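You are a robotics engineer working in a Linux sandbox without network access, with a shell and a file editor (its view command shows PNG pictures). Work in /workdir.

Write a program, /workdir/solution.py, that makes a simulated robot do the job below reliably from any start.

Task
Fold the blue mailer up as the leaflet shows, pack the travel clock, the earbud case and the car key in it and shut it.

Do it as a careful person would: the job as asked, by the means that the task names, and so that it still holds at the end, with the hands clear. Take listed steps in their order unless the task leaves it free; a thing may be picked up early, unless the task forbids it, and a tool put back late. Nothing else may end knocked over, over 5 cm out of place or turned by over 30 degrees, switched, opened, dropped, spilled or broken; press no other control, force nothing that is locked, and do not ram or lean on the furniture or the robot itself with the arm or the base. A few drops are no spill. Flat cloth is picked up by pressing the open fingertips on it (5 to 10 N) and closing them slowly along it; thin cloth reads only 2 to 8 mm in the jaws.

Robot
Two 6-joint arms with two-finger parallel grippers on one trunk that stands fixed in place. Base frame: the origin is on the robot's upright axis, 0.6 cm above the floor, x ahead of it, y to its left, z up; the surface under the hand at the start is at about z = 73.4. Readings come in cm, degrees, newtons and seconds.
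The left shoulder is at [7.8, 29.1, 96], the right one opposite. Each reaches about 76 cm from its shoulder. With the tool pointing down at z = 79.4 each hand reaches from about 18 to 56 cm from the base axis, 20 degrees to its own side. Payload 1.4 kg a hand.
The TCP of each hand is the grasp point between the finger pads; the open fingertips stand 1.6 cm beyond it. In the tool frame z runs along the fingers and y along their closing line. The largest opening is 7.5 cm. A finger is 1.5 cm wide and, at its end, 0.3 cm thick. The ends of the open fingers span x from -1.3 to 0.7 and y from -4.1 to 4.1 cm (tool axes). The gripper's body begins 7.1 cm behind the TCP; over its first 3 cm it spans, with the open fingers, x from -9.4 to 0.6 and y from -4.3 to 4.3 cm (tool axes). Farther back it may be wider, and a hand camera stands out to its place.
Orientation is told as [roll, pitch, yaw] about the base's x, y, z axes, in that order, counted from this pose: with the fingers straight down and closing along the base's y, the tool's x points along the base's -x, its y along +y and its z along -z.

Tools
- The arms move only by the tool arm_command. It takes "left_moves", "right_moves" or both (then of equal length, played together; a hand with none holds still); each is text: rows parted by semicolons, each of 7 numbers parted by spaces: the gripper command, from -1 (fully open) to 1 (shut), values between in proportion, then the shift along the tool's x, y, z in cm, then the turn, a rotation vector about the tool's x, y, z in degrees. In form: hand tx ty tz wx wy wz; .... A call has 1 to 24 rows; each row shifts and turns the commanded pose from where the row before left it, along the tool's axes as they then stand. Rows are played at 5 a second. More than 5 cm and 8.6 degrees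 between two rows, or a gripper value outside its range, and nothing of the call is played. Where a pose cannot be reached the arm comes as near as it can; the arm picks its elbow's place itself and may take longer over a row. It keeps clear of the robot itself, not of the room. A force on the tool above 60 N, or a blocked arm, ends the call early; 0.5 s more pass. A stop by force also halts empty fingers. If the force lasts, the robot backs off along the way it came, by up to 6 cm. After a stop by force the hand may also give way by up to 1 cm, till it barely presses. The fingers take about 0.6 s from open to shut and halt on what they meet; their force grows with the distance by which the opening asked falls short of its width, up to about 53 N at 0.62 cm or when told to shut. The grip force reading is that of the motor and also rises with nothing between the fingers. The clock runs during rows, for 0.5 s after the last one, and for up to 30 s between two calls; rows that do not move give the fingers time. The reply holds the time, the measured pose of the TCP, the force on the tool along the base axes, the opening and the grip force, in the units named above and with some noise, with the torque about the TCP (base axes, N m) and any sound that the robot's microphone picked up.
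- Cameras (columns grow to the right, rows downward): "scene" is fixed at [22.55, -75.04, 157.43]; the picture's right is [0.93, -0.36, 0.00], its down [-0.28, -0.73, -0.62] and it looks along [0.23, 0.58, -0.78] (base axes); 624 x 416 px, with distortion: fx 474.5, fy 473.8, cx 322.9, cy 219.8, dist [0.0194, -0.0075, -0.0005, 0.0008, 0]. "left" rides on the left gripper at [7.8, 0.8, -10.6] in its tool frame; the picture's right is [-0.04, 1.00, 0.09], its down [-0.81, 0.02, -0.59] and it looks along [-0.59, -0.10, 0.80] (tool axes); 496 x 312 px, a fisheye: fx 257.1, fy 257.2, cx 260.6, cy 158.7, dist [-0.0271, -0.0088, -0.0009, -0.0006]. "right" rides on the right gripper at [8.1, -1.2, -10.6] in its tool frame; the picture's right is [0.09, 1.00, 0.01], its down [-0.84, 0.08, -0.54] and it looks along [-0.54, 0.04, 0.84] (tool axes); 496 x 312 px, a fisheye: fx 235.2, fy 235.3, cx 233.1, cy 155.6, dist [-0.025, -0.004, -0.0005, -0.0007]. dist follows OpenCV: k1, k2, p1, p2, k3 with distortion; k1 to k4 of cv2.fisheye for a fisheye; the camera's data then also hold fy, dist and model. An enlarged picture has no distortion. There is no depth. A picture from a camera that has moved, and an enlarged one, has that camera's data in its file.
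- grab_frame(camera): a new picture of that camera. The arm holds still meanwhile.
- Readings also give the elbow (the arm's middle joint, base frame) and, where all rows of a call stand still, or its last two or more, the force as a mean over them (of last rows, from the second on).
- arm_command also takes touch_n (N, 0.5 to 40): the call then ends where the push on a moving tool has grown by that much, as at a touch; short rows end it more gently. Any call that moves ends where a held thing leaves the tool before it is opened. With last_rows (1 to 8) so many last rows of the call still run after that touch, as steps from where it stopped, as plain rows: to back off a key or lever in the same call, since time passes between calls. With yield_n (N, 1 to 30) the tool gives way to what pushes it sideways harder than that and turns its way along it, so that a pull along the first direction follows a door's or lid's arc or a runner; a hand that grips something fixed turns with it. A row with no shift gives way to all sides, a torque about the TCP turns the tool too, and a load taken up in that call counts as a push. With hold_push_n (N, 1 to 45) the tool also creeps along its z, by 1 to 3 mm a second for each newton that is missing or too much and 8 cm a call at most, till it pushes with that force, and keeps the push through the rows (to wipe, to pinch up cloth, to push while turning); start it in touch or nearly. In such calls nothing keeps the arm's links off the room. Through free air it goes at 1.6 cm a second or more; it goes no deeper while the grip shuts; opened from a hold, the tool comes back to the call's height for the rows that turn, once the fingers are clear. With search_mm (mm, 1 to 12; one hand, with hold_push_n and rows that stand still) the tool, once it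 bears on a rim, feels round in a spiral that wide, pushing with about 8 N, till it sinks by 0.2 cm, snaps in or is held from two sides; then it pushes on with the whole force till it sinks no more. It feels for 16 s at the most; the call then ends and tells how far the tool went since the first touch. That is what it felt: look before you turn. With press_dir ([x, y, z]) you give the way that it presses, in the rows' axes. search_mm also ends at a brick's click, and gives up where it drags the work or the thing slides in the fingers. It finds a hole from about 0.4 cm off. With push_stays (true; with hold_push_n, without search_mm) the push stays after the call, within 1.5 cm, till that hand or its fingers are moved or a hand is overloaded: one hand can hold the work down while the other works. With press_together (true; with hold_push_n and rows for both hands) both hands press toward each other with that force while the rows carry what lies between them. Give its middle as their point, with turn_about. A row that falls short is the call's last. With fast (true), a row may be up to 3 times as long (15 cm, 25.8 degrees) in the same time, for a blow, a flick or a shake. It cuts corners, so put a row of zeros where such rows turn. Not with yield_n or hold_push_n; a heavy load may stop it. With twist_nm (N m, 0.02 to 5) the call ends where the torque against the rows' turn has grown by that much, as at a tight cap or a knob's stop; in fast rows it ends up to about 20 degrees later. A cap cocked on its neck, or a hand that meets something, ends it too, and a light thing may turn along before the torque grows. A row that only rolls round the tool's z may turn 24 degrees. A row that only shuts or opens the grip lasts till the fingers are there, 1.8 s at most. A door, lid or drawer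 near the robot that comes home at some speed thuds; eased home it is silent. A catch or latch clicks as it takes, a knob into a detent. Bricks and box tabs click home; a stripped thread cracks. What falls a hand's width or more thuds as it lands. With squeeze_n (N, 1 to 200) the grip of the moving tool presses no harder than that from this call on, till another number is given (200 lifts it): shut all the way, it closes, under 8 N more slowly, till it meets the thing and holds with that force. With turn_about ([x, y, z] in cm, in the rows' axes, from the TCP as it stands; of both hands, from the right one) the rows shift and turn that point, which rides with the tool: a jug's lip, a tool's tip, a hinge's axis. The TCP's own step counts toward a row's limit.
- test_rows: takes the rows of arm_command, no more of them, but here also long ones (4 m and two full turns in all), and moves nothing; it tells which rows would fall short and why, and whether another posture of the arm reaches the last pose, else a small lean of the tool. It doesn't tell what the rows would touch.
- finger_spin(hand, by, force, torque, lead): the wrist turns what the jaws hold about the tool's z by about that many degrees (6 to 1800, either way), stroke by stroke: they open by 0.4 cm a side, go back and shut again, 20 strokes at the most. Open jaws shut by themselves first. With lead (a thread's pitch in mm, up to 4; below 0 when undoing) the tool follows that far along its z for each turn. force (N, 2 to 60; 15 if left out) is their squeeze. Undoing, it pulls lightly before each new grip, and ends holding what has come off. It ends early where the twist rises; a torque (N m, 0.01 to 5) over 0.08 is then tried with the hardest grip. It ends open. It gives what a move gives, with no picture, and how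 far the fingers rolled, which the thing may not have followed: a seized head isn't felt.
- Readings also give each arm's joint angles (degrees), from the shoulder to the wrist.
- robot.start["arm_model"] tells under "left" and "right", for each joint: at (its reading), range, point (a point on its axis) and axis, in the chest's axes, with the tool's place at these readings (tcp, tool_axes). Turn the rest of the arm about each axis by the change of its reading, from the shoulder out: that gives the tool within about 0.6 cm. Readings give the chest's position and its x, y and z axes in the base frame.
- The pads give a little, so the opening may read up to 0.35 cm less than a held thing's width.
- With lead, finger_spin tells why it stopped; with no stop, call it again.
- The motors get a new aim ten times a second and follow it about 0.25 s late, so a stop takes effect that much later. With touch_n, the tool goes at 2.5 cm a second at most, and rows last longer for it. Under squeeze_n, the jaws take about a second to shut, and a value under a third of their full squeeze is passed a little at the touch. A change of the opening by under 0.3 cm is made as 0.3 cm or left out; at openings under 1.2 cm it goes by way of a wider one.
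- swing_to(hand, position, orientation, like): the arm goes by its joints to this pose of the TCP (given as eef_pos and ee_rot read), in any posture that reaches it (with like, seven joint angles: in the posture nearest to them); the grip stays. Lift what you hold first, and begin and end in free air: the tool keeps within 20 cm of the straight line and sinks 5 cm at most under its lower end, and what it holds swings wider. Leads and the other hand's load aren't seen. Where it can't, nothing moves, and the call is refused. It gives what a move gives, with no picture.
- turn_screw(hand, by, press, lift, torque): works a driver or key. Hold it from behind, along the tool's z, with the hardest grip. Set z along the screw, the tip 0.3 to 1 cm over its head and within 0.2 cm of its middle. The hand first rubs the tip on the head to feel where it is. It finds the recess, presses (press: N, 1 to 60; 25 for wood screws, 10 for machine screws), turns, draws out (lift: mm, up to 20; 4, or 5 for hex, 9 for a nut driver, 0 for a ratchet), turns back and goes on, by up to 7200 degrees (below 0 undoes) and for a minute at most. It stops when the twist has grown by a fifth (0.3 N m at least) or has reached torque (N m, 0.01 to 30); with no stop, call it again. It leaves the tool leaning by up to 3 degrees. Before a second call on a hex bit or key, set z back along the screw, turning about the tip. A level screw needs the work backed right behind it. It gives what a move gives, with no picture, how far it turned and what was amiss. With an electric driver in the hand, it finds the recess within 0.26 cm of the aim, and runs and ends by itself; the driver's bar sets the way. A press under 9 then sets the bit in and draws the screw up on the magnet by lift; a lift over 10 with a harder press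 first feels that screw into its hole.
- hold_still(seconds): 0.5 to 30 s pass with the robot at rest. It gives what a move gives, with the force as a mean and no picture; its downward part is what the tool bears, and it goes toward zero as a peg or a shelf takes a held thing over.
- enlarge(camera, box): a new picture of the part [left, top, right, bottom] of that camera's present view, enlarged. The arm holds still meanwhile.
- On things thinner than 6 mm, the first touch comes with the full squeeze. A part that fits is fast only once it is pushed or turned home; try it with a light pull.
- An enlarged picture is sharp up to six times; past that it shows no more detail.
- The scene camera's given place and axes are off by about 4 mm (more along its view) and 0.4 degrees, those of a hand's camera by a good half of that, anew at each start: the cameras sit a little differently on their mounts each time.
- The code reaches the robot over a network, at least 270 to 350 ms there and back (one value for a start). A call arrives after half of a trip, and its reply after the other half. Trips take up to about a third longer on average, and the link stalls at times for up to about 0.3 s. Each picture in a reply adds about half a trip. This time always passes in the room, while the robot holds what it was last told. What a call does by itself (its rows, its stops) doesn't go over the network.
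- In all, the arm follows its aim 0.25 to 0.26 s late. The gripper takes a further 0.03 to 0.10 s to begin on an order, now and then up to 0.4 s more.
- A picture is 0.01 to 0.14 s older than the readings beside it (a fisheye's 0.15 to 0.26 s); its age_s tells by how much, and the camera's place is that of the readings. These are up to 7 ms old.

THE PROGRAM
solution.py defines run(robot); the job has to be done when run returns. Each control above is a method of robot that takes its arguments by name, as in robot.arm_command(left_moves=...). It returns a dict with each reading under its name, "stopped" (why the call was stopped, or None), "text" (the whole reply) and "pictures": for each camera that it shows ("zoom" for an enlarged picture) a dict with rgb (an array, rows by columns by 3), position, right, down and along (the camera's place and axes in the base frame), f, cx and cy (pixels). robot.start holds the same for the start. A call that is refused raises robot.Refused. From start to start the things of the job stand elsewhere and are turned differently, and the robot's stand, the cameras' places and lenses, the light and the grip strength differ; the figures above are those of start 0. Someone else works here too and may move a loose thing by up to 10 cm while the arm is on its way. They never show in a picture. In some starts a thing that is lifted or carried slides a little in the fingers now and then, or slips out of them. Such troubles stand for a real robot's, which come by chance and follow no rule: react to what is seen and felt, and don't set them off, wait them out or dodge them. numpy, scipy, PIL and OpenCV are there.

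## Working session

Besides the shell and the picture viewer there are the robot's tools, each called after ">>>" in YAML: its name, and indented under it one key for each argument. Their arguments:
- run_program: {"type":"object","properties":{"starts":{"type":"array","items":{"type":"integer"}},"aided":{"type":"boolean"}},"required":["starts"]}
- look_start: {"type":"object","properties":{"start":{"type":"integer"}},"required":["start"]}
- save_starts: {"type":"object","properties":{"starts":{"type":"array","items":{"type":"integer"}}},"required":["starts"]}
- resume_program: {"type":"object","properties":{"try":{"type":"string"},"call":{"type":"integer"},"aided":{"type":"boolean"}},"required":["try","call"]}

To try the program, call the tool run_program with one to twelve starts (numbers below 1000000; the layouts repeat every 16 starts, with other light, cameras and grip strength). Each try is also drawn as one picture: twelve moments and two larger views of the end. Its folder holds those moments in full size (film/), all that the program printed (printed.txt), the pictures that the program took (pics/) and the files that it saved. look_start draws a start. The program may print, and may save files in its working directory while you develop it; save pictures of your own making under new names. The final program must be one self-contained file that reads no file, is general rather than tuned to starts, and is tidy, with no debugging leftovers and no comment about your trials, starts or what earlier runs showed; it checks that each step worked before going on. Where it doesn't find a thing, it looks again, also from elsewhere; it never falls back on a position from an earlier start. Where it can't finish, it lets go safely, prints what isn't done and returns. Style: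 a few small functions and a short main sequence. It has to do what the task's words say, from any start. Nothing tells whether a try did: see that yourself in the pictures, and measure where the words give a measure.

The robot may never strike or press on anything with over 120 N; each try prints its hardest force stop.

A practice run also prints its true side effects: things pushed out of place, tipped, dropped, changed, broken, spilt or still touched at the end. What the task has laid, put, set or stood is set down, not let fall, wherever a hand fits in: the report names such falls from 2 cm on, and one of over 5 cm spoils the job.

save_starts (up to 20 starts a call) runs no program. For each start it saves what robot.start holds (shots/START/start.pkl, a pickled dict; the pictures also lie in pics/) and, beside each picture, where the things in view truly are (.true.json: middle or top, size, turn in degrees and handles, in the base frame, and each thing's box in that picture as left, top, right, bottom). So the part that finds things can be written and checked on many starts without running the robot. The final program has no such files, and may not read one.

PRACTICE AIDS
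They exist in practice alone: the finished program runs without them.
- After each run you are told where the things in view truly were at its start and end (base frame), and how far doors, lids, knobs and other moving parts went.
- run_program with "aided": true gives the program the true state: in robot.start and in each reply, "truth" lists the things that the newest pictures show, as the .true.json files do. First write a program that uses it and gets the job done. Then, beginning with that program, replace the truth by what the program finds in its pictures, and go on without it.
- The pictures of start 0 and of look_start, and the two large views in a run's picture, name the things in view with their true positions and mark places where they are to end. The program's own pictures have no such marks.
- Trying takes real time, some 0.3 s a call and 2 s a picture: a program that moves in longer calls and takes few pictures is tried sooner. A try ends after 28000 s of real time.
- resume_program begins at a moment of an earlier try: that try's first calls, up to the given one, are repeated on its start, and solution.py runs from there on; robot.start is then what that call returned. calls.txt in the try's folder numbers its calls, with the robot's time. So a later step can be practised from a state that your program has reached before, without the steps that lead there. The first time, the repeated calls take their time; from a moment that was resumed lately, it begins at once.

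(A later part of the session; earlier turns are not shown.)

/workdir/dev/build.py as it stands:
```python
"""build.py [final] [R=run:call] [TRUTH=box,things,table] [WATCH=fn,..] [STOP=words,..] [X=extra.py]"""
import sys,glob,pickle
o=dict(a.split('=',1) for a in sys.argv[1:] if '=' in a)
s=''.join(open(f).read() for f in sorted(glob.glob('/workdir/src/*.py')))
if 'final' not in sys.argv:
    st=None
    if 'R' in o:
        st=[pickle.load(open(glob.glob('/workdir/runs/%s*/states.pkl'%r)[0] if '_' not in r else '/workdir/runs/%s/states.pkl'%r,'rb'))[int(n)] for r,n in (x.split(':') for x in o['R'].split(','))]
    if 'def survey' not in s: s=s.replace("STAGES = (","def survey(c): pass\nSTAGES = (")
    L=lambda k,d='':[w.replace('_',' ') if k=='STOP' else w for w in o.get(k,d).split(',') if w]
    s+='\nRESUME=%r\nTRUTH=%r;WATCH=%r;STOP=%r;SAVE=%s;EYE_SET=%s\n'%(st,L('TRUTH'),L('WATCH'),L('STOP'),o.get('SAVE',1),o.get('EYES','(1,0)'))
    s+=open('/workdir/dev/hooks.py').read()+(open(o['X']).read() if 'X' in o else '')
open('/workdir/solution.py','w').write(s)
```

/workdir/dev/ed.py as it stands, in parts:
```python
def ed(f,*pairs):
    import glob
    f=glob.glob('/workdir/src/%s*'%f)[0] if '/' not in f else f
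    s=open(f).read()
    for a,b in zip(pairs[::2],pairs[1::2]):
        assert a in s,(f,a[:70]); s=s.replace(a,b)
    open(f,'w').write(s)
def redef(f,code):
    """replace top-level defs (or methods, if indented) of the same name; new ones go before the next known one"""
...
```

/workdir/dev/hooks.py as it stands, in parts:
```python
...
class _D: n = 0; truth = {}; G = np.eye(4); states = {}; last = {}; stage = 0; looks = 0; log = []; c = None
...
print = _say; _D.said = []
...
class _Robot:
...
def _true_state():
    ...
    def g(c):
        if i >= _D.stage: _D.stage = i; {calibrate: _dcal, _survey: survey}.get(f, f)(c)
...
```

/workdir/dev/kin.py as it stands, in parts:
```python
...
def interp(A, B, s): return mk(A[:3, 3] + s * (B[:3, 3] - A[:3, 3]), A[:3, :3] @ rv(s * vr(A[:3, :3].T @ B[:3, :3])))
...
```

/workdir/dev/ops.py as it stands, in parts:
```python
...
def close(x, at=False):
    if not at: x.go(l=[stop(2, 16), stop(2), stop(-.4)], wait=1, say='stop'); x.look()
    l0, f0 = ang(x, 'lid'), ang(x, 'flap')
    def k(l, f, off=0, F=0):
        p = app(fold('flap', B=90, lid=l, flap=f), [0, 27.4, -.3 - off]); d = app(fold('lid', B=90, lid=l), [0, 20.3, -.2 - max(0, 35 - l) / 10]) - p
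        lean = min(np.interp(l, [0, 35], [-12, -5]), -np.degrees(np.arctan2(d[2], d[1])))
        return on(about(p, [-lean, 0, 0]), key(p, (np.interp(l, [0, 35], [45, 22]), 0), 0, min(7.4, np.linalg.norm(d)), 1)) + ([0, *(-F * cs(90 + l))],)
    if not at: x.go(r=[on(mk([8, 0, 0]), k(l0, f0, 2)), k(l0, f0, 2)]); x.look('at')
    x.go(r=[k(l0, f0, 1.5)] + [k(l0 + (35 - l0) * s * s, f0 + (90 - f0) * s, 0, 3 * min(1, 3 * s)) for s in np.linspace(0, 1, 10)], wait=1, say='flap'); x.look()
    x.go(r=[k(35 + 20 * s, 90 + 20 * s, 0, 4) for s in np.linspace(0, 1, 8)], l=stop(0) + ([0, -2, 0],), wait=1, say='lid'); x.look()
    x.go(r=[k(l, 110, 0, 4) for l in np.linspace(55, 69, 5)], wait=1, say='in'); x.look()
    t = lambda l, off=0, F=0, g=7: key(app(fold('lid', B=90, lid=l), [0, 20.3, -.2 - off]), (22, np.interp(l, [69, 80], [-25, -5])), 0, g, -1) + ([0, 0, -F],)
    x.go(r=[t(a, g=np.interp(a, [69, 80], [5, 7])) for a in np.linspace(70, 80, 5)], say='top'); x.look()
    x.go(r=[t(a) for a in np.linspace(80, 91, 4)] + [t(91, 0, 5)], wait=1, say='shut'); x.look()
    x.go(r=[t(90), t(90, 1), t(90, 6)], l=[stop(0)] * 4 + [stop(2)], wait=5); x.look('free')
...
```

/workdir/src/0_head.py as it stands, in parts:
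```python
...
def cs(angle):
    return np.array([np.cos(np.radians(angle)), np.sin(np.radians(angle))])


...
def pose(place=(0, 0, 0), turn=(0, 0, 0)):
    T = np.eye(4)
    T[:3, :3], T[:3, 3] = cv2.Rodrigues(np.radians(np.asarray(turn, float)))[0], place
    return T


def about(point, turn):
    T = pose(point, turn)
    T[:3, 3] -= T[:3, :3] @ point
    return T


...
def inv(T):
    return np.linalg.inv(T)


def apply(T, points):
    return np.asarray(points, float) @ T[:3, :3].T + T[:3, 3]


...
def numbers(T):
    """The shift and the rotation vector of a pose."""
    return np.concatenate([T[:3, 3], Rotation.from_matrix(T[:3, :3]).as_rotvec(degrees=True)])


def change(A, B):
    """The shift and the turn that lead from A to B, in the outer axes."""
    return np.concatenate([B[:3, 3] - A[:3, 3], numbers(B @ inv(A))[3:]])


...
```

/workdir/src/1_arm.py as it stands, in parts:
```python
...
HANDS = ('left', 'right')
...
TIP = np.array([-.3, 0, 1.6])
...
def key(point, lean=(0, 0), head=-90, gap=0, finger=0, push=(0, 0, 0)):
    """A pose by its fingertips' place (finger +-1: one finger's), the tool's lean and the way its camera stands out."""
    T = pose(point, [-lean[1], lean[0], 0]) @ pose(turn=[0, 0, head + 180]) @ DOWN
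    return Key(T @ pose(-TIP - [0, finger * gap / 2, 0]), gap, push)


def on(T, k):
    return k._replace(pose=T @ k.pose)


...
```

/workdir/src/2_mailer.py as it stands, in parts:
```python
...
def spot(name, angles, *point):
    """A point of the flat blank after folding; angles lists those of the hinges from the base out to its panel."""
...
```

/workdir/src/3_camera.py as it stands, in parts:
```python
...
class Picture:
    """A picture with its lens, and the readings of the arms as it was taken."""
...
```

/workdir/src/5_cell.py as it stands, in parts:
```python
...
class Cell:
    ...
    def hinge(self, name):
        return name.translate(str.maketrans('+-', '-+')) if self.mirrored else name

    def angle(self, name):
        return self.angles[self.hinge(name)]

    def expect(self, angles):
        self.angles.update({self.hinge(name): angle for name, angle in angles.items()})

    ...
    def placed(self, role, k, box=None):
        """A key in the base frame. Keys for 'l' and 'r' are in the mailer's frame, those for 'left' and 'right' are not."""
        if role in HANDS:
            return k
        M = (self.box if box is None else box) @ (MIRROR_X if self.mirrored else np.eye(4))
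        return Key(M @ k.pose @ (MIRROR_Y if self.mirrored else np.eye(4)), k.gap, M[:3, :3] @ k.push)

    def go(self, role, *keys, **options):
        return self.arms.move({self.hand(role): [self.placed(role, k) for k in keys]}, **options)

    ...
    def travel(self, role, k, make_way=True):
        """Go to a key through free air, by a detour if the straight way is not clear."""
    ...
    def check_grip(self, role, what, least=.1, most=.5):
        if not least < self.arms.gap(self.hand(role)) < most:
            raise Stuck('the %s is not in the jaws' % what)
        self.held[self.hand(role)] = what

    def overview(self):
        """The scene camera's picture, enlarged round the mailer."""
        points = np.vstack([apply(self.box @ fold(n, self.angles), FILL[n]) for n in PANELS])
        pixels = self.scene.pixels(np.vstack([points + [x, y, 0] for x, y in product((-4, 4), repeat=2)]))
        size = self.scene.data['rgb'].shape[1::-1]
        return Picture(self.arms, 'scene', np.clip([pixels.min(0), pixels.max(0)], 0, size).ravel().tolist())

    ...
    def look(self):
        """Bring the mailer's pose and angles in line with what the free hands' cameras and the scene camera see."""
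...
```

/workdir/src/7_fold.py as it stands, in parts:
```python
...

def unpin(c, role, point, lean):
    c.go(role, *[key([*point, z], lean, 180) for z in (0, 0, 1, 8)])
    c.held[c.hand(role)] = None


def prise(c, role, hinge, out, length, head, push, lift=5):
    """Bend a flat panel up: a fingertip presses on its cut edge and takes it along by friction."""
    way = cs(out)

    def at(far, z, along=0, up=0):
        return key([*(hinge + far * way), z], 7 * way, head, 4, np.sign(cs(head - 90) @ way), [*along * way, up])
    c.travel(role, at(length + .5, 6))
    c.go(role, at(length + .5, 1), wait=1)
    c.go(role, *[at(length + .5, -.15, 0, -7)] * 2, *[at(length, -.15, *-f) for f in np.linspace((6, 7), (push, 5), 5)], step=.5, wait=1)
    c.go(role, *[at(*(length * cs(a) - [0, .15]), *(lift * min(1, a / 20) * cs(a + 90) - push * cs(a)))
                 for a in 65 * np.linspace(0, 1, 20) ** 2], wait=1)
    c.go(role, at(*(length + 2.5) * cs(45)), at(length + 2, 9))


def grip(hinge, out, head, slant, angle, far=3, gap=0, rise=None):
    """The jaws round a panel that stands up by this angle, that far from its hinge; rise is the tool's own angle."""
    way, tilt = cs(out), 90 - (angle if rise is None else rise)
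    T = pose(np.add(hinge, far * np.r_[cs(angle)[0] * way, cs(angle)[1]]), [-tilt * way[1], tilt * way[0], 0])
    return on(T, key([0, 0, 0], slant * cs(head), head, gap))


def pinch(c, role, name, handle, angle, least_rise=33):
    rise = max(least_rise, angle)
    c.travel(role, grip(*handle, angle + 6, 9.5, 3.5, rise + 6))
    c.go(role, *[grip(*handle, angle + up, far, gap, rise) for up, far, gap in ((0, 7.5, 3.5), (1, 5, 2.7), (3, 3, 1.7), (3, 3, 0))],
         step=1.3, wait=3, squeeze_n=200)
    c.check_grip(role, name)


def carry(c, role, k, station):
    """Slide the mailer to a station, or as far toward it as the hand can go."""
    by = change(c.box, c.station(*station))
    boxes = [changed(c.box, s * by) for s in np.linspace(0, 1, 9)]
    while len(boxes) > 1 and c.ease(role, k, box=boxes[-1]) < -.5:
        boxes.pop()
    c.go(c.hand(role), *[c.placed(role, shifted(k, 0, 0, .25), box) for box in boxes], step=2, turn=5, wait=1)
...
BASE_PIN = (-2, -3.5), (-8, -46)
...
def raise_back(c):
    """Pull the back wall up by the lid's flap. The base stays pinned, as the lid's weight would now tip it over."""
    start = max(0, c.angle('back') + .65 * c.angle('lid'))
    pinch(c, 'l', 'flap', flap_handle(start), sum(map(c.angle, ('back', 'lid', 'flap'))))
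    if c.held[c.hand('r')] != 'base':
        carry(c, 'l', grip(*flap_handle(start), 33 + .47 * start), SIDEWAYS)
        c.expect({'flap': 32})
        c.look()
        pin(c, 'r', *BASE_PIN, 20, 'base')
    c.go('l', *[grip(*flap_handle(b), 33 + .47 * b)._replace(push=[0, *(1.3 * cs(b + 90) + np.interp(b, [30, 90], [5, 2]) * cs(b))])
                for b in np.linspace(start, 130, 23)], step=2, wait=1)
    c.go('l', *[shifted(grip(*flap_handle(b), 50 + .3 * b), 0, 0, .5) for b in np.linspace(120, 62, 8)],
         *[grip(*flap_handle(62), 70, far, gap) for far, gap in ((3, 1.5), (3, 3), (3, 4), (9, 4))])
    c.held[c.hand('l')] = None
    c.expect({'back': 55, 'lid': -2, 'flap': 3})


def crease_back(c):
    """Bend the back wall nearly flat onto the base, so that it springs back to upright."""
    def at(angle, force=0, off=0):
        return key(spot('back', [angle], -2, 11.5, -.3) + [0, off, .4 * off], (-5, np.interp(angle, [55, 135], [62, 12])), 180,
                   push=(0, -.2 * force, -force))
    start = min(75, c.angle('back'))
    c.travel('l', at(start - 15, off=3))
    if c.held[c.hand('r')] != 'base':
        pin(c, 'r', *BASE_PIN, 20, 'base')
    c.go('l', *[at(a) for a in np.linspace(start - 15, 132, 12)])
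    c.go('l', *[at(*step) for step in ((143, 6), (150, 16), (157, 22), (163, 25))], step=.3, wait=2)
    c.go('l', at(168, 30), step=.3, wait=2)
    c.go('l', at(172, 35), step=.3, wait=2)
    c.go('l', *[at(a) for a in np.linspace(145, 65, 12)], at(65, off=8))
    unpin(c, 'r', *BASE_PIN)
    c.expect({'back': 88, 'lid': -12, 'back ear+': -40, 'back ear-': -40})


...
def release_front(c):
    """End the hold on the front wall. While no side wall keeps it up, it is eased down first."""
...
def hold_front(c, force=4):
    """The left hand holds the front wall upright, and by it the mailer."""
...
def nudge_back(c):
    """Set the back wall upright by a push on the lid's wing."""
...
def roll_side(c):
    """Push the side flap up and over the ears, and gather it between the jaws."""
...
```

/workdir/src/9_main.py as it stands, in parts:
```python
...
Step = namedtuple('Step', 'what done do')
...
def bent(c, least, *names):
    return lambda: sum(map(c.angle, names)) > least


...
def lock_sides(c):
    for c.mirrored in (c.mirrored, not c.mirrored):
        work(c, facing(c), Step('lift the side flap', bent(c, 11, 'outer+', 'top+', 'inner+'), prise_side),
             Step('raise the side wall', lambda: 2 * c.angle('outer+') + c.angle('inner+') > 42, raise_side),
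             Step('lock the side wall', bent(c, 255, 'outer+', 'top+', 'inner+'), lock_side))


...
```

```bash
cd /workdir/dev; cat ed.py; cat ../src/5_cell.py; grep -n "STEP shut" -A13 ../runs/077_start15/detail.txt | head -28;  grep -n "STEP shut" -A13 ../runs/077_start3/detail.txt | head -15; grep -n "STEP shut" -A13 ../runs/077_start8/detail.txt | head -15
```

```text
def ed(f,*pairs):
    import glob
    f=glob.glob('/workdir/src/%s*'%f)[0] if '/' not in f else f
    s=open(f).read()
    for a,b in zip(pairs[::2],pairs[1::2]):
        assert a in s,(f,a[:70]); s=s.replace(a,b)
    open(f,'w').write(s)
def redef(f,code):
    """replace top-level defs (or methods, if indented) of the same name; new ones go before the next known one"""
    import glob,re
    f=glob.glob('/workdir/src/%s*'%f)[0] if '/' not in f else f
    s=open(f).read(); code=code.strip('\n'); ind=re.match(' *',code).group(); gap='\n\n' if ind else '\n\n\n'; pend=''
    for part in re.split(r'\n+(?=%s(?:def|class) )'%ind,code):
        name=re.match(r' *((?:def|class) \w+)',part).group(1)
        m=re.search(r'^%s%s[(:].*\n(?:(?:%s .*)?\n)*'%(ind,name,ind),s,re.M)
        if not m: pend+=part+gap; continue
        tail=m.group()[len(m.group().rstrip('\n')):]; s=s[:m.start()]+pend+part+tail+s[m.end():]; pend=''
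    open(f,'w').write(s+pend)
def undef(f,*names):
    import glob,re
    f=glob.glob('/workdir/src/%s*'%f)[0]; s=open(f).read()
    for n in names:
        s,k=re.subn(r'^(?:def|class) %s[(:].*\n(?:(?: .*)?\n)*'%n,'',s,flags=re.M); assert k==1,n
    open(f,'w').write(s)
# ---------------------------------------------------------------- the work cell

# Places of the left hand's camera, each with the point that it looks at; z is counted from the table.
EYES = {'front': ((23, 31, 30), (40, 5, 4)), 'side': ((38, 39, 25), (40, 11, 0)), 'rear': ((51, 33, 26), (42, 6, 2)),
        'far': ((28, 48, 27), (40, 8, 3)), 'top': ((35, 9, 31), (36, 0, 0))}


class Cell:
    """What is known of the table and the mailer, and the hands' moves in the mailer's frame."""

    def __init__(self, robot):
        self.arms, self.random = Arms(robot), np.random.default_rng(0)
        self.box, self.angles, self.mirrored = None, dict.fromkeys(HINGES, 0.), False
        self.level, self.ahead = 74., 0.  # height of the card on the table; how much farther out the table makes us work
        self.held, self.grasp = dict.fromkeys(HANDS), None
        self.scene, self.seen, self.table, self.things = None, None, None, {}
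        self.mounts = {h: inv(self.arms.read(h)) @ given_pose(robot.start['pictures'][h]) for h in HANDS}

    def hand(self, role):
        return role if role in HANDS else HANDS[(role == 'r') != self.mirrored]

    def hinge(self, name):
        return name.translate(str.maketrans('+-', '-+')) if self.mirrored else name

    def angle(self, name):
        return self.angles[self.hinge(name)]

    def expect(self, angles):
        self.angles.update({self.hinge(name): angle for name, angle in angles.items()})

    def station(self, x, y, yaw):
        T = pose([x + self.ahead, y, self.level], [0, 0, yaw])
        return MIRROR_Y @ T @ MIRROR_X if self.mirrored else T

    def placed(self, role, k, box=None):
        """A key in the base frame. Keys for 'l' and 'r' are in the mailer's frame, those for 'left' and 'right' are not."""
        if role in HANDS:
            return k
        M = (self.box if box is None else box) @ (MIRROR_X if self.mirrored else np.eye(4))
        return Key(M @ k.pose @ (MIRROR_Y if self.mirrored else np.eye(4)), k.gap, M[:3, :3] @ k.push)

    def go(self, role, *keys, **options):
        return self.arms.move({self.hand(role): [self.placed(role, k) for k in keys]}, **options)

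    def ease(self, role, *keys, box=None):
        """How well a hand gets to all these keys; below zero it does not."""
        hand, worst = self.hand(role), 9
        for k in keys:
            T = self.placed(role, k, box).pose
            worst = min(worst, margin(hand, T, self.arms.error[hand][:6]) / 4 - 1)
            worst = min(worst, room_to_chest(balls(hand, T, k.gap)) - 1.5) if worst > 0 else worst
        return worst

    def travel(self, role, k, make_way=True):
        """Go to a key through free air, by a detour if the straight way is not clear."""
        hand, k = self.hand(role), self.placed(role, k)
        other, start = HANDS[hand == 'left'], self.arms.pose(hand)
        if not self.held[other] and room_between(balls(hand, *k[:2]), balls(other, self.arms.pose(other), 7.5)) < 4 and make_way:
            self.stand_by(other, 'far')
        neighbour = balls(other, self.arms.pose(other), self.arms.gap(other))
        card = cKDTree([[0, 0, 0]] if self.box is None else np.vstack([apply(self.box @ fold(n, self.angles), FILL[n]) for n in PANELS]))

        def room(T):
            B = balls(hand, T, max(k.gap, self.arms.gap(hand)))
            return min(room_to_chest(B), room_between(B, neighbour), (card.query(B)[0] - RADII).min(),
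                       (B[:, 2] - RADII).min() - self.level - 1.5, 66 + self.ahead - (B[:, 0] + RADII).max(),
                       margin(hand, T, self.arms.error[hand][:6]) / 3 + 2)

        def lack(stops):
            worst = 0
            for T in (T for A, B in zip([start] + stops, stops) for T in between(hand, A, B, 3, 12)):
                worst = max(worst, min(2.5, *(free + .2 * distance(T, end) @ [1, .2] for end, free in ends)) - .4 - room(T))
                if worst >= least:
                    break
            return worst
        ends, way, least = [(T, room(T)) for T in (start, k.pose)], None, 2
        straight = between(hand, start, k.pose, 3, 12)
        for spread in np.arange(150) ** .6:
            via = changed(straight[self.random.integers(len(straight))], spread * self.random.normal([0, 0, .3, 0, 0, 0], [.6] * 3 + [1] * 3))
            stops = [via, k.pose] if spread else [k.pose]
            if least > 0 and (short := lack(stops)) < least:
                way, least = stops, short
        if way is None:
            raise Stuck('no free way for the %s hand' % hand)
        self.go(hand, *[Key(T, k.gap) for T in way], step=4.5, wait=1)
        self.arms.sync(hand)

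    def let_go(self, role):
        """Open the jaws a little and draw the tool back along itself."""
        hand = self.hand(role)
        here = Key(self.arms.pose(hand), min(7.5, self.arms.gap(hand) + (2.5 if self.arms.gap(hand) > .1 else 0)))
        self.held[hand], self.arms.trim[hand] = None, np.zeros(6)
        back = max((by for by in (2, 4, 6, 7.5) if self.ease(hand, drawn_back(here, by)) > -1), default=0)
        self.go(hand, here, here, here, drawn_back(here, back), squeeze_n=200)

    def gaze(self, hand, eye, target):
        """The key at which a hand's camera stands at the eye and sees the target past its fingertips."""
        camera = looking(*np.multiply([eye, target], [1, SIDE[hand], 1]) + [self.ahead, 0, self.level])
        return Key(camera @ pose(turn=[0, -17, 0]) @ pose(turn=[0, 0, 90]) @ inv(self.mounts[hand]), 7.5)

    def stand_by(self, role, eye='front'):
        hand = self.hand(role)
        if self.held[hand]:
            self.let_go(hand)
        self.travel(hand, self.gaze(hand, *EYES[eye]), eye == 'top')

    def check_grip(self, role, what, least=.1, most=.5):
        if not least < self.arms.gap(self.hand(role)) < most:
            raise Stuck('the %s is not in the jaws' % what)
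        self.held[self.hand(role)] = what

    def overview(self):
        """The scene camera's picture, enlarged round the mailer."""
        points = np.vstack([apply(self.box @ fold(n, self.angles), FILL[n]) for n in PANELS])
        pixels = self.scene.pixels(np.vstack([points + [x, y, 0] for x, y in product((-4, 4), repeat=2)]))
        size = self.scene.data['rgb'].shape[1::-1]
        return Picture(self.arms, 'scene', np.clip([pixels.min(0), pixels.max(0)], 0, size).ravel().tolist())

    def views(self, hands, eyes):
        """Pictures from those of the named places that the hands get to."""
        pictures = []
        for hand, eye in product(hands, eyes):
            with suppress(Stuck):
                self.stand_by(hand, eye)
                pictures.append(Picture(self.arms, hand))
        return pictures

    def look(self):
        """Bring the mailer's pose and angles in line with what the free hands' cameras and the scene camera see."""
        free = sorted((h for h in HANDS if not self.held[h]), key=lambda h: -self.arms.pose(h)[2, 3])
        for eyes in (('rear', 'side', 'front')[len(free) - 1:], ('rear', 'far', 'front')):
            pictures = self.views(free, eyes) + [self.overview()]
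            evidence, expected = Evidence(pictures, apply(self.box, [0, 3, 5]), self.level), state_of(self.box, self.angles)
            self.seen[2] += 360 * round((expected[2] - self.seen[2]) / 360)
            state = fit_state(evidence, self.seen, expected)
            self.box = pose([*state[:2], self.level], [0, 0, state[2]])
            if evidence.share(state) > .6:
                self.seen, self.angles = state, dict(zip(HINGES, state[3:]))
                return
        raise Stuck('the mailer cannot be made out')


def calibration_views(c, hand, count=18):
    """Pictures of the flat blank from poses like those that the folding will use."""
    here, keys, outline = Picture(c.arms, hand), [], apply(c.box, OUTLINE[::5])
    height, width = here.data['rgb'].shape[:2]
    for attempt in range(6000):
        x, y, z, lean_x, lean_y, head = c.random.uniform([28, -10, 8, -45, -10, 60], [50, 28, 22, 10, 60, 230])
        k = key([x, y * SIDE[hand], z + c.level], (lean_x, lean_y * SIDE[hand]), head * SIDE[hand], 7.5)
        pixels = here.pixels(outline, k.pose @ c.mounts[hand]) / [width, height]
        if len(keys) < count and (np.abs(pixels - [.5, .25]) < [.42, .25]).all(1).mean() > .55 - attempt / 8000 and c.ease(hand, k) > 1.5:
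            keys.append(k)
    pictures = [here]
    while keys:
        keys.sort(key=lambda k: -distance(k.pose, c.arms.pose(hand)) @ [2, 1])
        c.travel(hand, keys.pop())
        pictures.append(Picture(c.arms, hand))
    c.stand_by(hand)
    return pictures


def calibrate(c):
    """Find the blank, and measure on it where the hands and the cameras truly are."""
    for _ in range(3):
        pictures = c.views(HANDS, ['rear']) + c.views(HANDS, ['side', 'far', 'front'])
        c.scene = Picture(c.arms, 'scene')
        c.box = find_blank(pictures + [c.scene], c.level)
        if c.box is None:
            continue
        pictures += [c.overview()] + calibration_views(c, 'left') + calibration_views(c, 'right') + [c.scene]
        for reaches in ((40, 30, 20, 12, 8, 5, 3, 3), (10, 5, 3, 3)):
            c.box, agreeing = fit_errors(c.arms, pictures, c.box, reaches)
        c.level, c.seen = c.box[2, 3], state_of(c.box, c.angles)
        if agreeing > .75:
            return
    raise Stuck('the flat mailer could not be made out')


257:STEP shut lid~
258-#753 let_go right tip [-9.3 -6.3  8.9] lag [-0.  -0.2 -0.1 -0.5  0.2 -0.2] F [0.6, 0.7, -1.3] gap 2.72 
259-LOOK   #762 (41.8 0.1 -90) flap=51
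260-#764 shut l tip [1.4 7.  2.6] lag [-0.1 -0.1 -0.2  0.2  0.3  0.1] F [2.4, 0.5, -0.6] gap 0.0 
261-#766 shut r tip [-0.3 -4.  12.3] lag [ 0.3 -0.3  0.3 -1.2 -0.7 -0.1] F [0.0, 0.0, 2.0] gap 6.87 
262-#767 shut r tip [ 0.2 -3.1 10.3] lag [-0.9 -0.1 -0.4 -0.3  3.1 -0.1] F [-2.1, -1.9, 2.6] gap 4.93 
263-#768 shut l tip [1.3 7.6 2.5] lag [ 1.2 -0.3 -0.4 -0.8 -3.2 -0.8] F [2.2, -0.3, -0.8] gap 0.0 
264-#769 shut r tip [ 0.1 -3.1 10.3] lag [-1.   0.  -0.7 -0.2  3.3 -0.2] F [-1.9, -0.7, 1.8] gap 4.93 
265-#770 shut r tip [ 0.  -3.6  8.1] lag [-0.8 -0.1 -0.8  0.1  3.  -0.8] F [-7.2, 1.1, 5.5] gap 4.66 
266-#771 shut r tip [-0.1 -5.4  7.9] lag [ 0.6 -0.   0.1  0.2 -1.3  0.5] F [-0.7, 1.1, 1.4] gap 6.87 
267-#772 shut r tip [-0.2 -5.5  6.5] lag [ 0.8 -0.4  0.7 -0.9 -1.7  0.3] F [-2.2, 1.4, 12.1] gap 6.83 
268-#773 shut r tip [ 0.1 -5.9 12. ] lag [ 0.2  0.2 -0.3  0.3 -0.2  0.4] F [-0.1, 0.3, -0.5] gap 6.87 
269-#774 shut l tip [-6.6  9.7  4.9] lag [ 0.1 -0.1 -0.2 -0.3  0.2 -0.1] F [0.4, 0.0, -1.4] gap 0.0 
270-LOOK   #783 (41.7 0.3 -88) flap=44 lid=52 w-=89 ERR [0.3 0.  0.2]
271:STEP shut lid~
272-#785 shut l tip [1.5 7.  2.6] lag [-0.1 -0.  -0.2  0.1  0.1  0.3] F [1.9, -0.5, -1.0] gap 0.0 
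273-#787 shut r tip [-0.  -4.1 12.1] lag [ 0.2 -0.   0.1 -0.2 -0.4 -0.1] F [-1.1, 0.2, -0.1] gap 7.06 
274-#788 shut r tip [ 0.4 -3.3 10.1] lag [-1.1  0.1 -0.6  0.1  3.7 -0.3] F [-1.4, -2.2, 1.5] gap 4.85 
275-#789 shut l tip [1.3 7.4 2.5] lag [ 1.  -0.2 -0.3 -0.8 -2.9 -0.7] F [1.2, -0.5, -0.9] gap 0.0 
276-#790 shut r tip [ 0.2 -3.2 10.3] lag [-1.3  0.3 -0.8  0.6  3.9 -0.2] F [-2.1, -0.9, 1.3] gap 4.86 
277-#791 shut r tip [ 0.  -3.7  8. ] lag [-1.1  0.  -1.   0.4  3.7 -0.9] F [-6.0, 1.5, 2.6] gap 4.59 
278-#792 shut r tip [-0.2 -5.5  7.9] lag [ 0.5 -0.1  0.2 -0.1 -1.1  0.5] F [-1.8, 0.6, 2.8] gap 6.83 
279-#793 shut r tip [-0.3 -5.8  6.6] lag [ 0.6 -0.5  0.7 -0.8 -1.4  0. ] F [-3.9, 3.7, 12.8] gap 7.09 
280-#794 shut r tip [-0.  -6.1 12. ] lag [ 0.1  0.  -0.2  0.4 -0.2  0.1] F [0.0, 0.5, -1.3] gap 7.11 
281-#795 shut l tip [-6.6  9.5  4.8] lag [-0.1 -0.1 -0.4 -0.6  0.3 -0.4] F [1.6, 0.4, -0.4] gap 0.0 
282-LOOK   #804 (41.3 0.4 -86) 
283:STEP shut lid~
284-#806 shut l tip [1.4 7.  2.7] lag [-0.  -0.1 -0.1  0.2  0.   0.2] F [2.3, 0.4, -1.1] gap 0.0 
239:STEP shut lid~
240-#698 let_go right tip [-9.5 -5.7  8.6] lag [-0.  -0.1 -0.3 -0.   0.1 -0.4] F [1.3, -0.3, -0.8] gap 2.72 
241-LOOK   #707 (39.9 0.1 -90) flap=50
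242-#709 shut l tip [1.4 7.1 2.5] lag [ 0.  -0.1 -0.3  0.2 -0.1  0.2] F [2.6, 0.2, -1.1] gap 0.0 
243-#711 shut r tip [-0.  -3.8 11.7] lag [ 0.4  0.  -0.3 -1.4 -0.9 -0.8] F [-1.4, 0.9, 0.9] gap 6.88 
244-#712 shut r tip [ 0.3 -3.2  9.6] lag [-1.   0.  -1.1 -1.1  3.  -0.9] F [-1.9, -1.4, 1.6] gap 4.88 
245-#713 shut l tip [1.4 7.2 2.5] lag [ 0.9 -0.1 -0.3 -0.5 -2.5 -0.8] F [2.7, 0.5, -1.0] gap 0.0 
246-#714 shut r tip [ 0.2 -3.  10.4] lag [-1.   0.2 -1.2 -0.4  2.9 -0.9] F [-3.3, 0.1, 1.3] gap 4.88 
247-#715 shut r tip [ 0.2 -3.4  8.4] lag [-0.6  0.1 -1.1 -0.   1.9 -1.2] F [-3.8, -0.2, 2.6] gap 4.6 
248-#716 shut r tip [-0.1 -5.3  7.5] lag [ 0.7 -0.  -0.3 -0.7 -1.9 -0.2] F [-0.7, 2.0, 3.4] gap 6.88 
249-#717 shut r tip [-0.  -5.4  6. ] lag [ 1.  -0.2  0.1 -1.5 -2.6 -0.7] F [-1.1, 1.6, 9.8] gap 6.88 
250-#718 shut r tip [ 0.2 -6.1 11.6] lag [ 0.1  0.3 -0.7 -0.  -0.6 -0.8] F [-0.4, -0.5, -1.5] gap 6.88 
251-#719 shut l tip [-6.7  9.8  4.9] lag [ 0.3 -0.2 -0.3 -0.2  0.3 -0.5] F [3.0, -0.5, -0.5] gap 0.0 
252-LOOK   #728 (39.8 -0.1 -90) flap=88 lid=91
263:STEP shut lid
264-#745 let_go left tip [-8.8 -5.6  8.9] lag [ 0.2 -0.1 -0.   0.2  0.3  0.2] F [0.2, -0.2, -0.6] gap 2.72 
265-LOOK   #754 (40.4 0.1 -89) flap=49
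266-#756 shut l tip [1.5 7.1 2.7] lag [ 0.1 -0.  -0.1 -0.2 -0.1  0.1] F [2.6, -0.2, -1.1] gap 0.0 
267-#758 shut r tip [-0.1 -3.9 12.3] lag [ 0.4  0.1  0.3  0.7 -0.9  0.1] F [1.1, 0.5, 1.1] gap 6.88 
268-#759 shut r tip [ 0.1 -3.4 10.3] lag [-1.1  0.1 -0.5  0.8  3.1  0.2] F [-2.5, 0.9, 1.6] gap 4.83 
269-#760 shut l tip [1.6 7.2 2.7] lag [ 0.9 -0.  -0.1  0.5 -2.6  0.8] F [1.1, -0.4, -0.4] gap 0.0 
270-#761 shut r tip [ 0.1 -3.  10.5] lag [-1.1  0.  -0.5  0.7  3.1  0.4] F [-2.4, 2.4, 2.5] gap 4.83 
271-#762 shut r tip [ 0.  -3.3  8.4] lag [-0.6  0.1 -0.4  0.4  2.1  0.7] F [-4.1, -1.3, 2.3] gap 4.54 
272-#763 shut r tip [-0.2 -5.3  7.9] lag [ 0.6  0.1  0.2  0.2 -1.6 -0.6] F [0.2, -0.4, 3.1] gap 6.88 
273-#764 shut r tip [-0.2 -5.5  6.4] lag [ 0.8  0.4  0.5  1.1 -2.1 -0.3] F [0.1, -0.8, 3.1] gap 6.88 
274-#765 shut r tip [-0.  -6.1 12.2] lag [ 0.1 -0.1 -0.  -0.3 -0.2  0.1] F [0.1, -1.2, -1.4] gap 6.88 
275-#766 shut l tip [-6.3  9.5  4.8] lag [-0.  -0.2 -0.4  0.2  0.3  0.1] F [1.2, 0.4, -1.5] gap 0.0 
276-LOOK   #775 (40.2 0.2 -89) flap=89 lid=91 w-=89
```

```bash
cd /workdir/dev; for s in 11 15 3 8; do echo == $s; tail -n 14 ../runs/077_start$s/log.txt | cut -c1-200; done
```

```text
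== 11
pack car key~   #635 (41.8 -0.1 -91)  case[-3.6 -1.3  1.2] y90 t0  key[ 3.8 -0.2  1. ] y89 t0
pack travel clock~   #664 (41.8 0.6 -92)  case[-4.9 -1.4  1.2] y91 t0  key[6.8 0.2 1. ] y100 t0 lock[1.1 0.2 1. ] y91 t0
fold lids wing~   #676 (40.4 -0.3 -90) 
fold lids wing~   #691 (40.4 -0.3 -91) B=89 lid=-3 w-=92
fold lids wing   #701 (40.5 -0.3 -90) flap=-7
fold lids wing   #712 (40.5 -0.3 -90) 
fold lids wing   #727 (40.6 -0.1 -91) w+=93
crease lids flap   #741 (41.3 -0.1 -89) 
shut lid   #751 (41.3 -0.1 -89) flap=52 ERR w-=100(92)
shut lid   #772 (41.1 -0.3 -89) flap=47 lid=49 w+=89
shut lid   #793 (40.7 -0.5 -90) 
shut lid   #814 (40.5 -0.8 -92) lid=53
shut lid   #835 (40.2 -1.0 -94) 
Stopped: could not shut the lid. Not done: shut the lid.
== 15
pack car key   #647 (40.1 0.3 -89)  case[-3.7 -0.7  1.2] y90 t0  key[3.9 0.5 1. ] y90 t0
pack travel clock   #676 (40.2 0.3 -90)  case[-6.5 -0.1  1.2] y80 t0  key[6.1 0.6 1. ] y95 t0 lock[0.4 0.2 1.1] y179 t0
fold lids wing   #687 (40.5 0.3 -90) 
fold lids wing   #702 (40.5 0.5 -89) B=89 lid=-2 w+=92
fold lids wing~   #712 (40.5 0.3 -89) flap=-8
fold lids wing~   #723 (40.8 0.2 -90) 
fold lids wing~   #738 (40.8 0.1 -90) w-=92
crease lids flap~   #752 (41.8 0.1 -91) 
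shut lid~   #762 (41.8 0.1 -90) flap=51
shut lid~   #783 (41.7 0.3 -88) flap=44 lid=52 w-=89 ERR [0.3 0.  0.2]
shut lid~   #804 (41.3 0.4 -86) 
shut lid~   #825 (40.9 0.5 -85) w+=89
shut lid~   #846 (40.5 0.6 -84) lid=54
Stopped: could not shut the lid. Not done: shut the lid.
== 3
   ERR earbud case [ 0.9 -0.3] 1
   ERR earbud case [ 0.9 -0.3] 1
pack earbud case   #572 (39.8 0.2 -89)  case[-3.4 -1.   1.2] y90 t0
pack car key   #592 (39.8 0.1 -89)  case[-3.4 -1.   1.2] y90 t0  key[ 3.6 -0.2  1. ] y90 t0
pack travel clock   #621 (39.8 0.1 -89)  case[-5.4 -0.9  1.2] y87 t0  key[5.5 0.1 1. ] y97 t0 lock[ 0.3 -0.   1. ] y91 t0
fold lids wing   #632 (39.8 0.3 -89) 
fold lids wing   #647 (39.9 0.4 -88) B=89 lid=-2 w+=93
fold lids wing~   #657 (39.8 0.2 -88) flap=-12
fold lids wing~   #668 (39.8 0.0 -89) 
fold lids wing~   #683 (39.8 0.0 -89) w-=93
crease lids flap~   #697 (39.9 -0.0 -91) 
shut lid~   #707 (39.9 0.1 -90) flap=50
shut lid~   #728 (39.8 -0.1 -90) flap=88 lid=91
The mailer is folded, packed and shut.
== 8
   ERR earbud case [0.7 0.4] 0
   ERR earbud case [0.7 0.4] 0
pack earbud case~   #618 (41.1 -0.2 -90)  case[-3.8 -0.9  1.3] y90 t0
pack car key~   #638 (41.1 -0.1 -90)  case[-3.8 -0.9  1.3] y90 t0  key[ 4.2 -0.4  1. ] y91 t0
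pack travel clock~   #667 (41.1 -0.2 -90)  case[-6.5 -0.8  1.3] y93 t0  key[ 5.8 -0.1  1. ] y97 t0 lock[ 0.4 -0.2  1. ] y91 t0
fold lids wing~   #679 (40.1 -0.1 -90) 
fold lids wing~   #694 (40.1 -0.1 -91) B=89 lid=-3 w-=92
fold lids wing   #704 (40.1 -0.0 -90) 
fold lids wing   #715 (40.3 0.1 -91) 
fold lids wing   #730 (40.1 0.3 -91) w+=93 ERR [-0.1  0.4 -0.7]
crease lids flap   #744 (40.4 0.3 -89)  ERR [-0.1  0.3 -0.4]
shut lid   #754 (40.4 0.1 -89) flap=49
shut lid   #775 (40.2 0.2 -89) flap=89 lid=91 w-=89
The mailer is folded, packed and shut.
```

```bash
cd /workdir/dev; python3 - <<'E'
from ed import *
redef('7_','''
def unpin(c, role, point, lean):
    """The jaws part as the tool unloads, so that the card does not cling between the fingertips."""
    c.go(role, *[key([*point, z], lean, 180, gap) for z, gap in ((0, 0), (.2, 0), (.8, 1.3), (.8, 1.3), (.8, 1.3), (2, 1.3), (8, 1.3))])
    c.held[c.hand(role)] = None


def lock_side(c):
    """Roll the side wall over and press its tabs home with the palm, while the jaws just keep them over their slots."""
    def astride(z, gap):
        return key([9.5, -1.5, z], (0, -28), -90, gap)

    def palm(z, gap, force=0):
        return key([9.5, 3, z], (0, -47), -90, gap, push=(0, 0, -force))

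    def clicked():
        return c.arms.heard.count('click') > 1
    if c.angle('outer-') < 80:
        nudge_back(c)
        c.look()
    hold_front(c, 5)
    c.arms.heard = ''
    roll_side(c)
    c.expect({'outer+': 47, 'top+': 40, 'inner+': 70})
    c.go('r', *[astride(3, 1.7)] * 3, palm(3.1, 1.7), step=1)
    for slack in (.16, .09, .23):
        if not clicked():
            c.go('r', palm(2.8, 1.7), palm(2.8, 0), wait=3, squeeze_n=200)
            c.check_grip('r', 'side wall', .4, 1.15)
            gap = c.arms.gap(c.hand('r')) + slack
            c.go('r', *[palm(2.8, 1.6)] * 3, palm(2.8, gap), wait=4)
            for z, force in ((1.6, 1), (1.3, 5), (1.2, 10), (1.1, 15)):
                if not clicked():
                    c.go('r', palm(z, gap, force), step=.3, wait=1)
            c.go('r', palm(2.8, gap))
    c.go('r', *[palm(3, 3)] * 3, palm(5, 3), astride(9, 3))
    c.held[c.hand('r')] = None
    c.pressed[c.mirrored] += 1 + clicked()
    c.expect({'outer+': 90, 'top+': 80, 'inner+': 100, 'front ear+': 90, 'back ear+': 90})
''')
ed('7_',"""    c.go('l', at(168, 30), step=.3, wait=2)
    c.go('l', at(172, 35), step=.3, wait=2)
""","","(157, 22), (163, 25))]","(157, 22), (164, 27))]","*BASE_PIN, 20,","*BASE_PIN, 16,")
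ed('5_',"self.held, self.grasp = dict.fromkeys(HANDS), None\n","self.held, self.grasp = dict.fromkeys(HANDS), None\n        self.pressed = [0, 0]  # presses on each side wall's tabs; one that clicked counts twice\n")
ed('9_',"Step('lock the side wall', bent(c, 255, 'outer+', 'top+', 'inner+'), lock_side)","Step('lock the side wall', lambda: c.pressed[c.mirrored] > 1 and bent(c, 255, 'outer+', 'top+', 'inner+')(), lock_side)")
E
cat > x_s.py <<'E'

def pk(c, tag, pic=False):
    _D.since = _D.n; c.overview()
    if pic: Picture(c.arms, c.hand('l')); Picture(c.arms, c.hand('r'))
    t = _true_state(); A = t['angles']; r = c.arms.reply; g = lambda n: A.get(c.hinge(n), np.nan); m = [-1 if c.mirrored else 1, 1, 1]
    e = spot('flap', [g('back'), g('lid'), g('flap')], 0, 29.43, 0)
    print('#%d' % _D.n, tag, 'box', numbers(inv(c.box) @ t['box'])[[0, 1, 2, 5]].round(1), t['tilt'], 'F%.0f B%.0f l%.0f f%.0f w%.0f %.0f edge %.1f %.1f' % (*map(g, ('front', 'back', 'lid', 'flap', 'wing+', 'wing-')), e[1], e[2]),
          *[x for h in (c.hand('r'), c.hand('l')) for x in ((m * apply(inv(t['box']) @ c.arms.pose(h), TIP)).round(1), np.round(r[h + '_ft_force']))], r[c.hand('r') + '_finger_gap'])
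def shut(c, F=111, L=53):
    def backing(off=0, away=0, force=0):
        return key([1.5 - away, 7.05 + off, 2.8 + .3 * away], (-58, 0), push=(0, -force, 0))

    def on_flap(lid, flap, off=0):
        lean = np.interp(lid, [0, 50], [45, 25]), np.interp(lid, [0, 50], [-10, 5])
        return key(spot('flap', [90, lid, flap], 0, 27, -.3 - off), lean, 0, 7.2, 1)

    def astride(lid, flap, force=0):
        top = spot('lid', [90, lid], 0, 20.8, -.2)
        span = top - spot('flap', [90, lid, flap], 0, 27.9, -.35)
        roll = min(np.interp(lid, [0, 50], [-15, 5]), -np.degrees(np.arctan2(span[2], span[1])))
        return on(about(top, [-roll, 0, 0]), key(top, (np.interp(lid, [0, 50], [45, 25]), 0), 0, min(7.4, np.linalg.norm(span)), -1,
                                                 (0, *(-force * cs(90 + lid)))))

    def on_lid(lid, off=0, force=0):
        return key(spot('lid', [90, lid], 0, 20.8, -.2 - off), (25, np.interp(lid, [67, 78], [-25, -5])), 0,
                   np.interp(lid, [67, 78], [5, 7]), -1, (0, 0, -force))
    release_front(c)
    lid, flap, hand = c.angle('lid'), c.angle('flap'), c.hand('r')
    c.travel('l', backing(2.5, 8))
    c.go('l', backing(2), backing(), wait=1); pk(c, 'backed')
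    c.travel('r', on_flap(lid, flap, 2.5))
    c.go('r', *[on_flap(a, flap) for a in np.arange(lid, 26, 6)], *[astride(a, 35) for a in (38, 46, L) if a > lid - 8], wait=1); pk(c, 'down')
    c.go('r', *[astride(L, 50 + 55 * s, 4 * s) for s in np.linspace(0, 1, 8)]); pk(c, 'bent')
    c.go('l', backing(force=2))
    c.arms.trim[hand] = change(c.arms.pose(hand), c.placed('r', astride(L, 105)).pose)
    c.go('r', astride(L, F - 6, 4), wait=1); pk(c, 'trimmed', 1)
    for a in np.linspace(L, 67, 6)[1:]: c.go('r', astride(a, F, 4), wait=1); pk(c, 'tuck %d' % a, 60 < a < 63)
    c.arms.trim[hand] = np.zeros(6)
    c.go('r', *[on_lid(a) for a in np.linspace(69, 80, 5)]); pk(c, '80')
    c.go('r', *[on_lid(a) for a in np.linspace(83, 91, 3)], on_lid(91, 0, 2), wait=1); pk(c, '91')
    c.go('r', on_lid(90), on_lid(90, 1), on_lid(90, 6))
    c.go('l', backing(2.5), backing(2.5, 8))
    c.expect({'lid': 90, 'flap': 90})
def main(c):
    for F in (111, 120, 128):
        shut(c, F); c.look()
        if c.angle('lid') > 80: break
E
python3 build.py R=077_start11:751 X=x_s.py SAVE=0 && echo ok
```

```text
ok
```

>>> resume_program:
  try: "077_start11"
  call: 751
  aided: true

```text
start 11: the program ran to its end; ended at 1450 s after 40 calls; force stops 0; side effects: none; picture: runs/081_start11/film.png
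truly, at the start (base frame, cm): blue mailer middle [45.9, -11.2, 73.2], turned 137.0 degrees; travel clock middle [58.8, 10.3, 73.9], turned -103.0 degrees; blue mailer inside top [45.7, -11.5, 73.3], turned 137.0 degrees; earbud case middle [44.0, -40.5, 74.1], turned 80.0 degrees; car key middle [39.7, 19.7, 73.9], turned -140.0 degrees; blue mailer lid middle [33.7, -24.4, 73.2], turned to -0.0 degrees (shut 90.0, open 0.0); blue mailer right inner wall middle [31.3, 2.3, 73.2], turned to -0.0 degrees (shut 90.0, open 0.0); blue mailer back wall middle [39.8, -17.9, 73.2], turned to -0.0 degrees (shut 90.0, open 0.0); blue mailer right wall top middle [33.9, 0.0, 73.2], turned to -0.0 degrees (shut 90.0, open 0.0); blue mailer right lid wing middle [25.6, -16.9, 73.2], turned to -0.0 degrees (shut 90.0, open 0.0); blue mailer right outer wall middle [36.4, -2.4, 73.2], turned to -0.0 degrees (shut 90.0, open 0.0); blue mailer right back ear middle [31.0, -9.5, 73.2], turned to -0.0 degrees (shut 90.0, open 0.0); blue mailer right front ear middle [43.1, 3.5, 73.2], turned to -0.0 degrees (shut 90.0, open 0.0); blue mailer tuck flap middle [27.9, -30.6, 73.2], turned to -0.0 degrees (shut 90.0, open 0.0); blue mailer left lid wing middle [41.8, -31.9, 73.2], turned to 0.0 degrees (shut 90.0, open 0.0); blue mailer left back ear middle [48.8, -26.0, 73.2], turned to 0.0 degrees (shut 90.0, open 0.0)
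truly, at the end (base frame, cm): blue mailer middle [41.1, -0.4, 73.2], turned -89.0 degrees; blue mailer left wall top middle [40.9, 9.1, 79.6], turned to 79.8 degrees (shut 90.0, open 0.0); blue mailer right wall top middle [41.3, -9.9, 79.6], turned to 80.5 degrees (shut 90.0, open 0.0); blue mailer left outer wall middle [40.9, 9.5, 76.4], turned to 89.6 degrees (shut 90.0, open 0.0); blue mailer left inner wall middle [40.9, 8.7, 76.5], turned to 99.4 degrees (shut 90.0, open 0.0); blue mailer right lid wing middle [41.3, -9.1, 77.0], turned to 89.1 degrees (shut 90.0, open 0.0); blue mailer right outer wall middle [41.3, -10.2, 76.4], turned to 89.6 degrees (shut 90.0, open 0.0); blue mailer right inner wall middle [41.3, -9.5, 76.5], turned to 98.7 degrees (shut 90.0, open 0.0); blue mailer lid middle [41.1, -0.4, 79.3], turned to 90.5 degrees (shut 90.0, open 0.0); blue mailer front wall middle [35.1, -0.5, 76.3], turned to 89.2 degrees (shut 90.0, open 0.0); blue mailer back wall middle [46.9, -0.3, 76.4], turned to 91.2 degrees (shut 90.0, open 0.0)
truly, parts that move: blue mailer lid turns from 90 (shut) to 0 (open) degrees: -0 at the start, -33 to 90.5 on the way, 90.5 at the end; blue mailer right inner wall turns from 90 (shut) to 0 (open) degrees: -0 at the start, -0.3 to 109.2 on the way, 98.7 at the end; blue mailer back wall turns from 90 (shut) to 0 (open) degrees: -0 at the start, -0 to 162.6 on the way, 91.2 at the end; blue mailer right wall top turns from 90 (shut) to 0 (open) degrees: -0 at the start, -0.9 to 94.4 on the way, 80.5 at the end; blue mailer right lid wing turns from 90 (shut) to 0 (open) degrees: -0 at the start, -0 to 172 on the way, 89.1 at the end; blue mailer right outer wall turns from 90 (shut) to 0 (open) degrees: -0 at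 the start, -1.6 to 90.3 on the way, 89.6 at the end; blue mailer right back ear turns from 90 (shut) to 0 (open) degrees: -0 at the start, -78.8 to 166 on the way, 89.5 at the end; blue mailer right front ear turns from 90 (shut) to 0 (open) degrees: -0 at the start, -0.1 to 164.9 on the way, 89.5 at the end
start   #791 (41.0 -0.2 -89) flap=89 lid=90 w+=89 ERR w+=98(89) ERR w-=100(92)
```

```bash
cd /workdir; cat runs/081*/log.txt
```

```text
#754 backed box [ 0.1 -0.1  0.  -0.3] 0 Fnan B90 l-1 fnan w93 nan edge nan nan [19.3 -9.2 23.9] [ 1. -0.  0.] [1.3 7.1 2.6] [ 2.  0. -2.] 7.5
#757 down box [ 0.1 -0.4  0.  -1.2] 0 F89 B91 l49 f65 w93 92 edge -8.2 11.1 [-0.2 -3.6 12.2] [ 0. -0.  2.] [1.2 7.5 2.6] [ 2.  0. -1.] 6.89
#759 bent box [0.  0.6 0.  0.4] 0 F89 B91 l60 f93 w92 92 edge -6.8 6.5 [ 0.2 -3.8 10.1] [-2.  1.  2.] [1.5 6.8 2.6] [ 3. -1. -0.] 4.88
#764 trimmed box [0.  0.5 0.  1.1] 0 F89 B91 l59 f94 w92 92 edge -6.7 6.8 [ 0.1 -3.6 10.4] [-2. -1.  0.] [1.5 6.8 2.6] [ 4. -1. -0.] 4.88
#766 tuck 55 box [-0.   0.5  0.   1.1] 0 F90 B91 l61 f100 w92 92 edge -6.1 6.3 [ 0.1 -3.6 10. ] [-4.  0.  5.] [1.6 6.8 2.6] [ 5. -0.  0.] 4.58
#768 tuck 58 box [-0.   0.5  0.   1.1] 0 F90 B91 l61 f103 w92 93 edge -5.8 6.3 [ 0.1 -3.7  9.7] [-2. -1.  2.] [1.6 6.8 2.6] [ 5. -1.  1.] 4.58
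#772 tuck 61 box [-0.   0.5  0.   1.1] 0 F90 B91 l61 f106 w92 93 edge -5.5 6.0 [ 0.  -3.6  9.4] [-3. -0.  2.] [1.6 6.8 2.6] [ 5. -0.  0.] 4.58
#774 tuck 64 box [-0.   0.5  0.   1.1] 0 F90 B91 l62 f109 w92 93 edge -5.2 5.8 [-0.1 -3.6  9.1] [-1. -0.  2.] [1.6 6.8 2.6] [ 5. -1. -0.] 4.58
#776 tuck 67 box [-0.   0.5  0.   1.1] 0 F90 B91 l64 f110 w92 94 edge -5.1 5.4 [-0.  -3.6  8.7] [-2. -2.  3.] [1.6 6.8 2.6] [ 4. -1.  0.] 4.58
#778 80 box [-0.1 -0.2  0.   0.4] 0 F89 B91 l76 f100 w92 92 edge -5.7 3.0 [-0.3 -4.9  8.1] [-1.  0.  2.] [1.5 6.8 2.6] [ 1. -1. -1.] 6.84
#780 91 box [ 0.2 -0.4  0.  -0.2] 0 F89 B91 l90 f89 w89 92 edge -5.6 0.2 [-0.3 -5.2  6.3] [0. 0. 3.] [1.2 7.  2.6] [ 2. -0. -0.] 7.11
start   #791 (41.0 -0.2 -89) flap=89 lid=90 w+=89 ERR w+=98(89) ERR w-=100(92)
```

```bash
cd /workdir/dev; python3 - <<'E'
from ed import *
ed('./x_s.py',"def shut(c, F=111, L=53):","def shut(c, F=124, L=49):",
"top = spot('lid', [90, lid], 0, 20.8, -.2)","top = spot('lid', [90, lid], 0, 20.1, -.2)","0, 27.9, -.35)","0, 27.8, -.35)",
"for a in (38, 46, L)","for a in (38, 44, L)",
"astride(L, 50 + 55 * s, 4 * s) for s in np.linspace(0, 1, 8)","astride(L, 50 + (F - 50) * s, 4 * min(1, 2 * s)) for s in np.linspace(0, 1, 10)",
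"astride(L, 105))","astride(L, F))","astride(L, F - 6, 4)","astride(L, F, 4)",
"for a in np.linspace(L, 67, 6)[1:]: c.go('r', astride(a, F, 4), wait=1); pk(c, 'tuck %d' % a, 60 < a < 63)","c.go('r', *[astride(a, F, 4) for a in np.linspace(L, 71, 10)], wait=1); pk(c, 'tuck', 1)",
"np.interp(lid, [67, 78], [-25, -5])","np.interp(lid, [71, 81], [-35, -5])","np.interp(lid, [67, 78], [5, 7])","np.interp(lid, [71, 81], [4, 7])","np.linspace(69, 80, 5)","np.linspace(73, 81, 5)","0, 20.8, -.2 - off","0, 20.3, -.2 - off","np.linspace(83, 91, 3)","np.linspace(84, 91, 3)",
"""    for F in (111, 120, 128):
        shut(c, F); c.look()
        if c.angle('lid') > 80: break""","""    c.box = c.box @ pose([0, DV, 0]); shut(c); pk(c, 'end')
DV = -.5""")
E
python3 build.py R=077_start11:751 X=x_s.py SAVE=0 && echo ok
```

```text
ok
```

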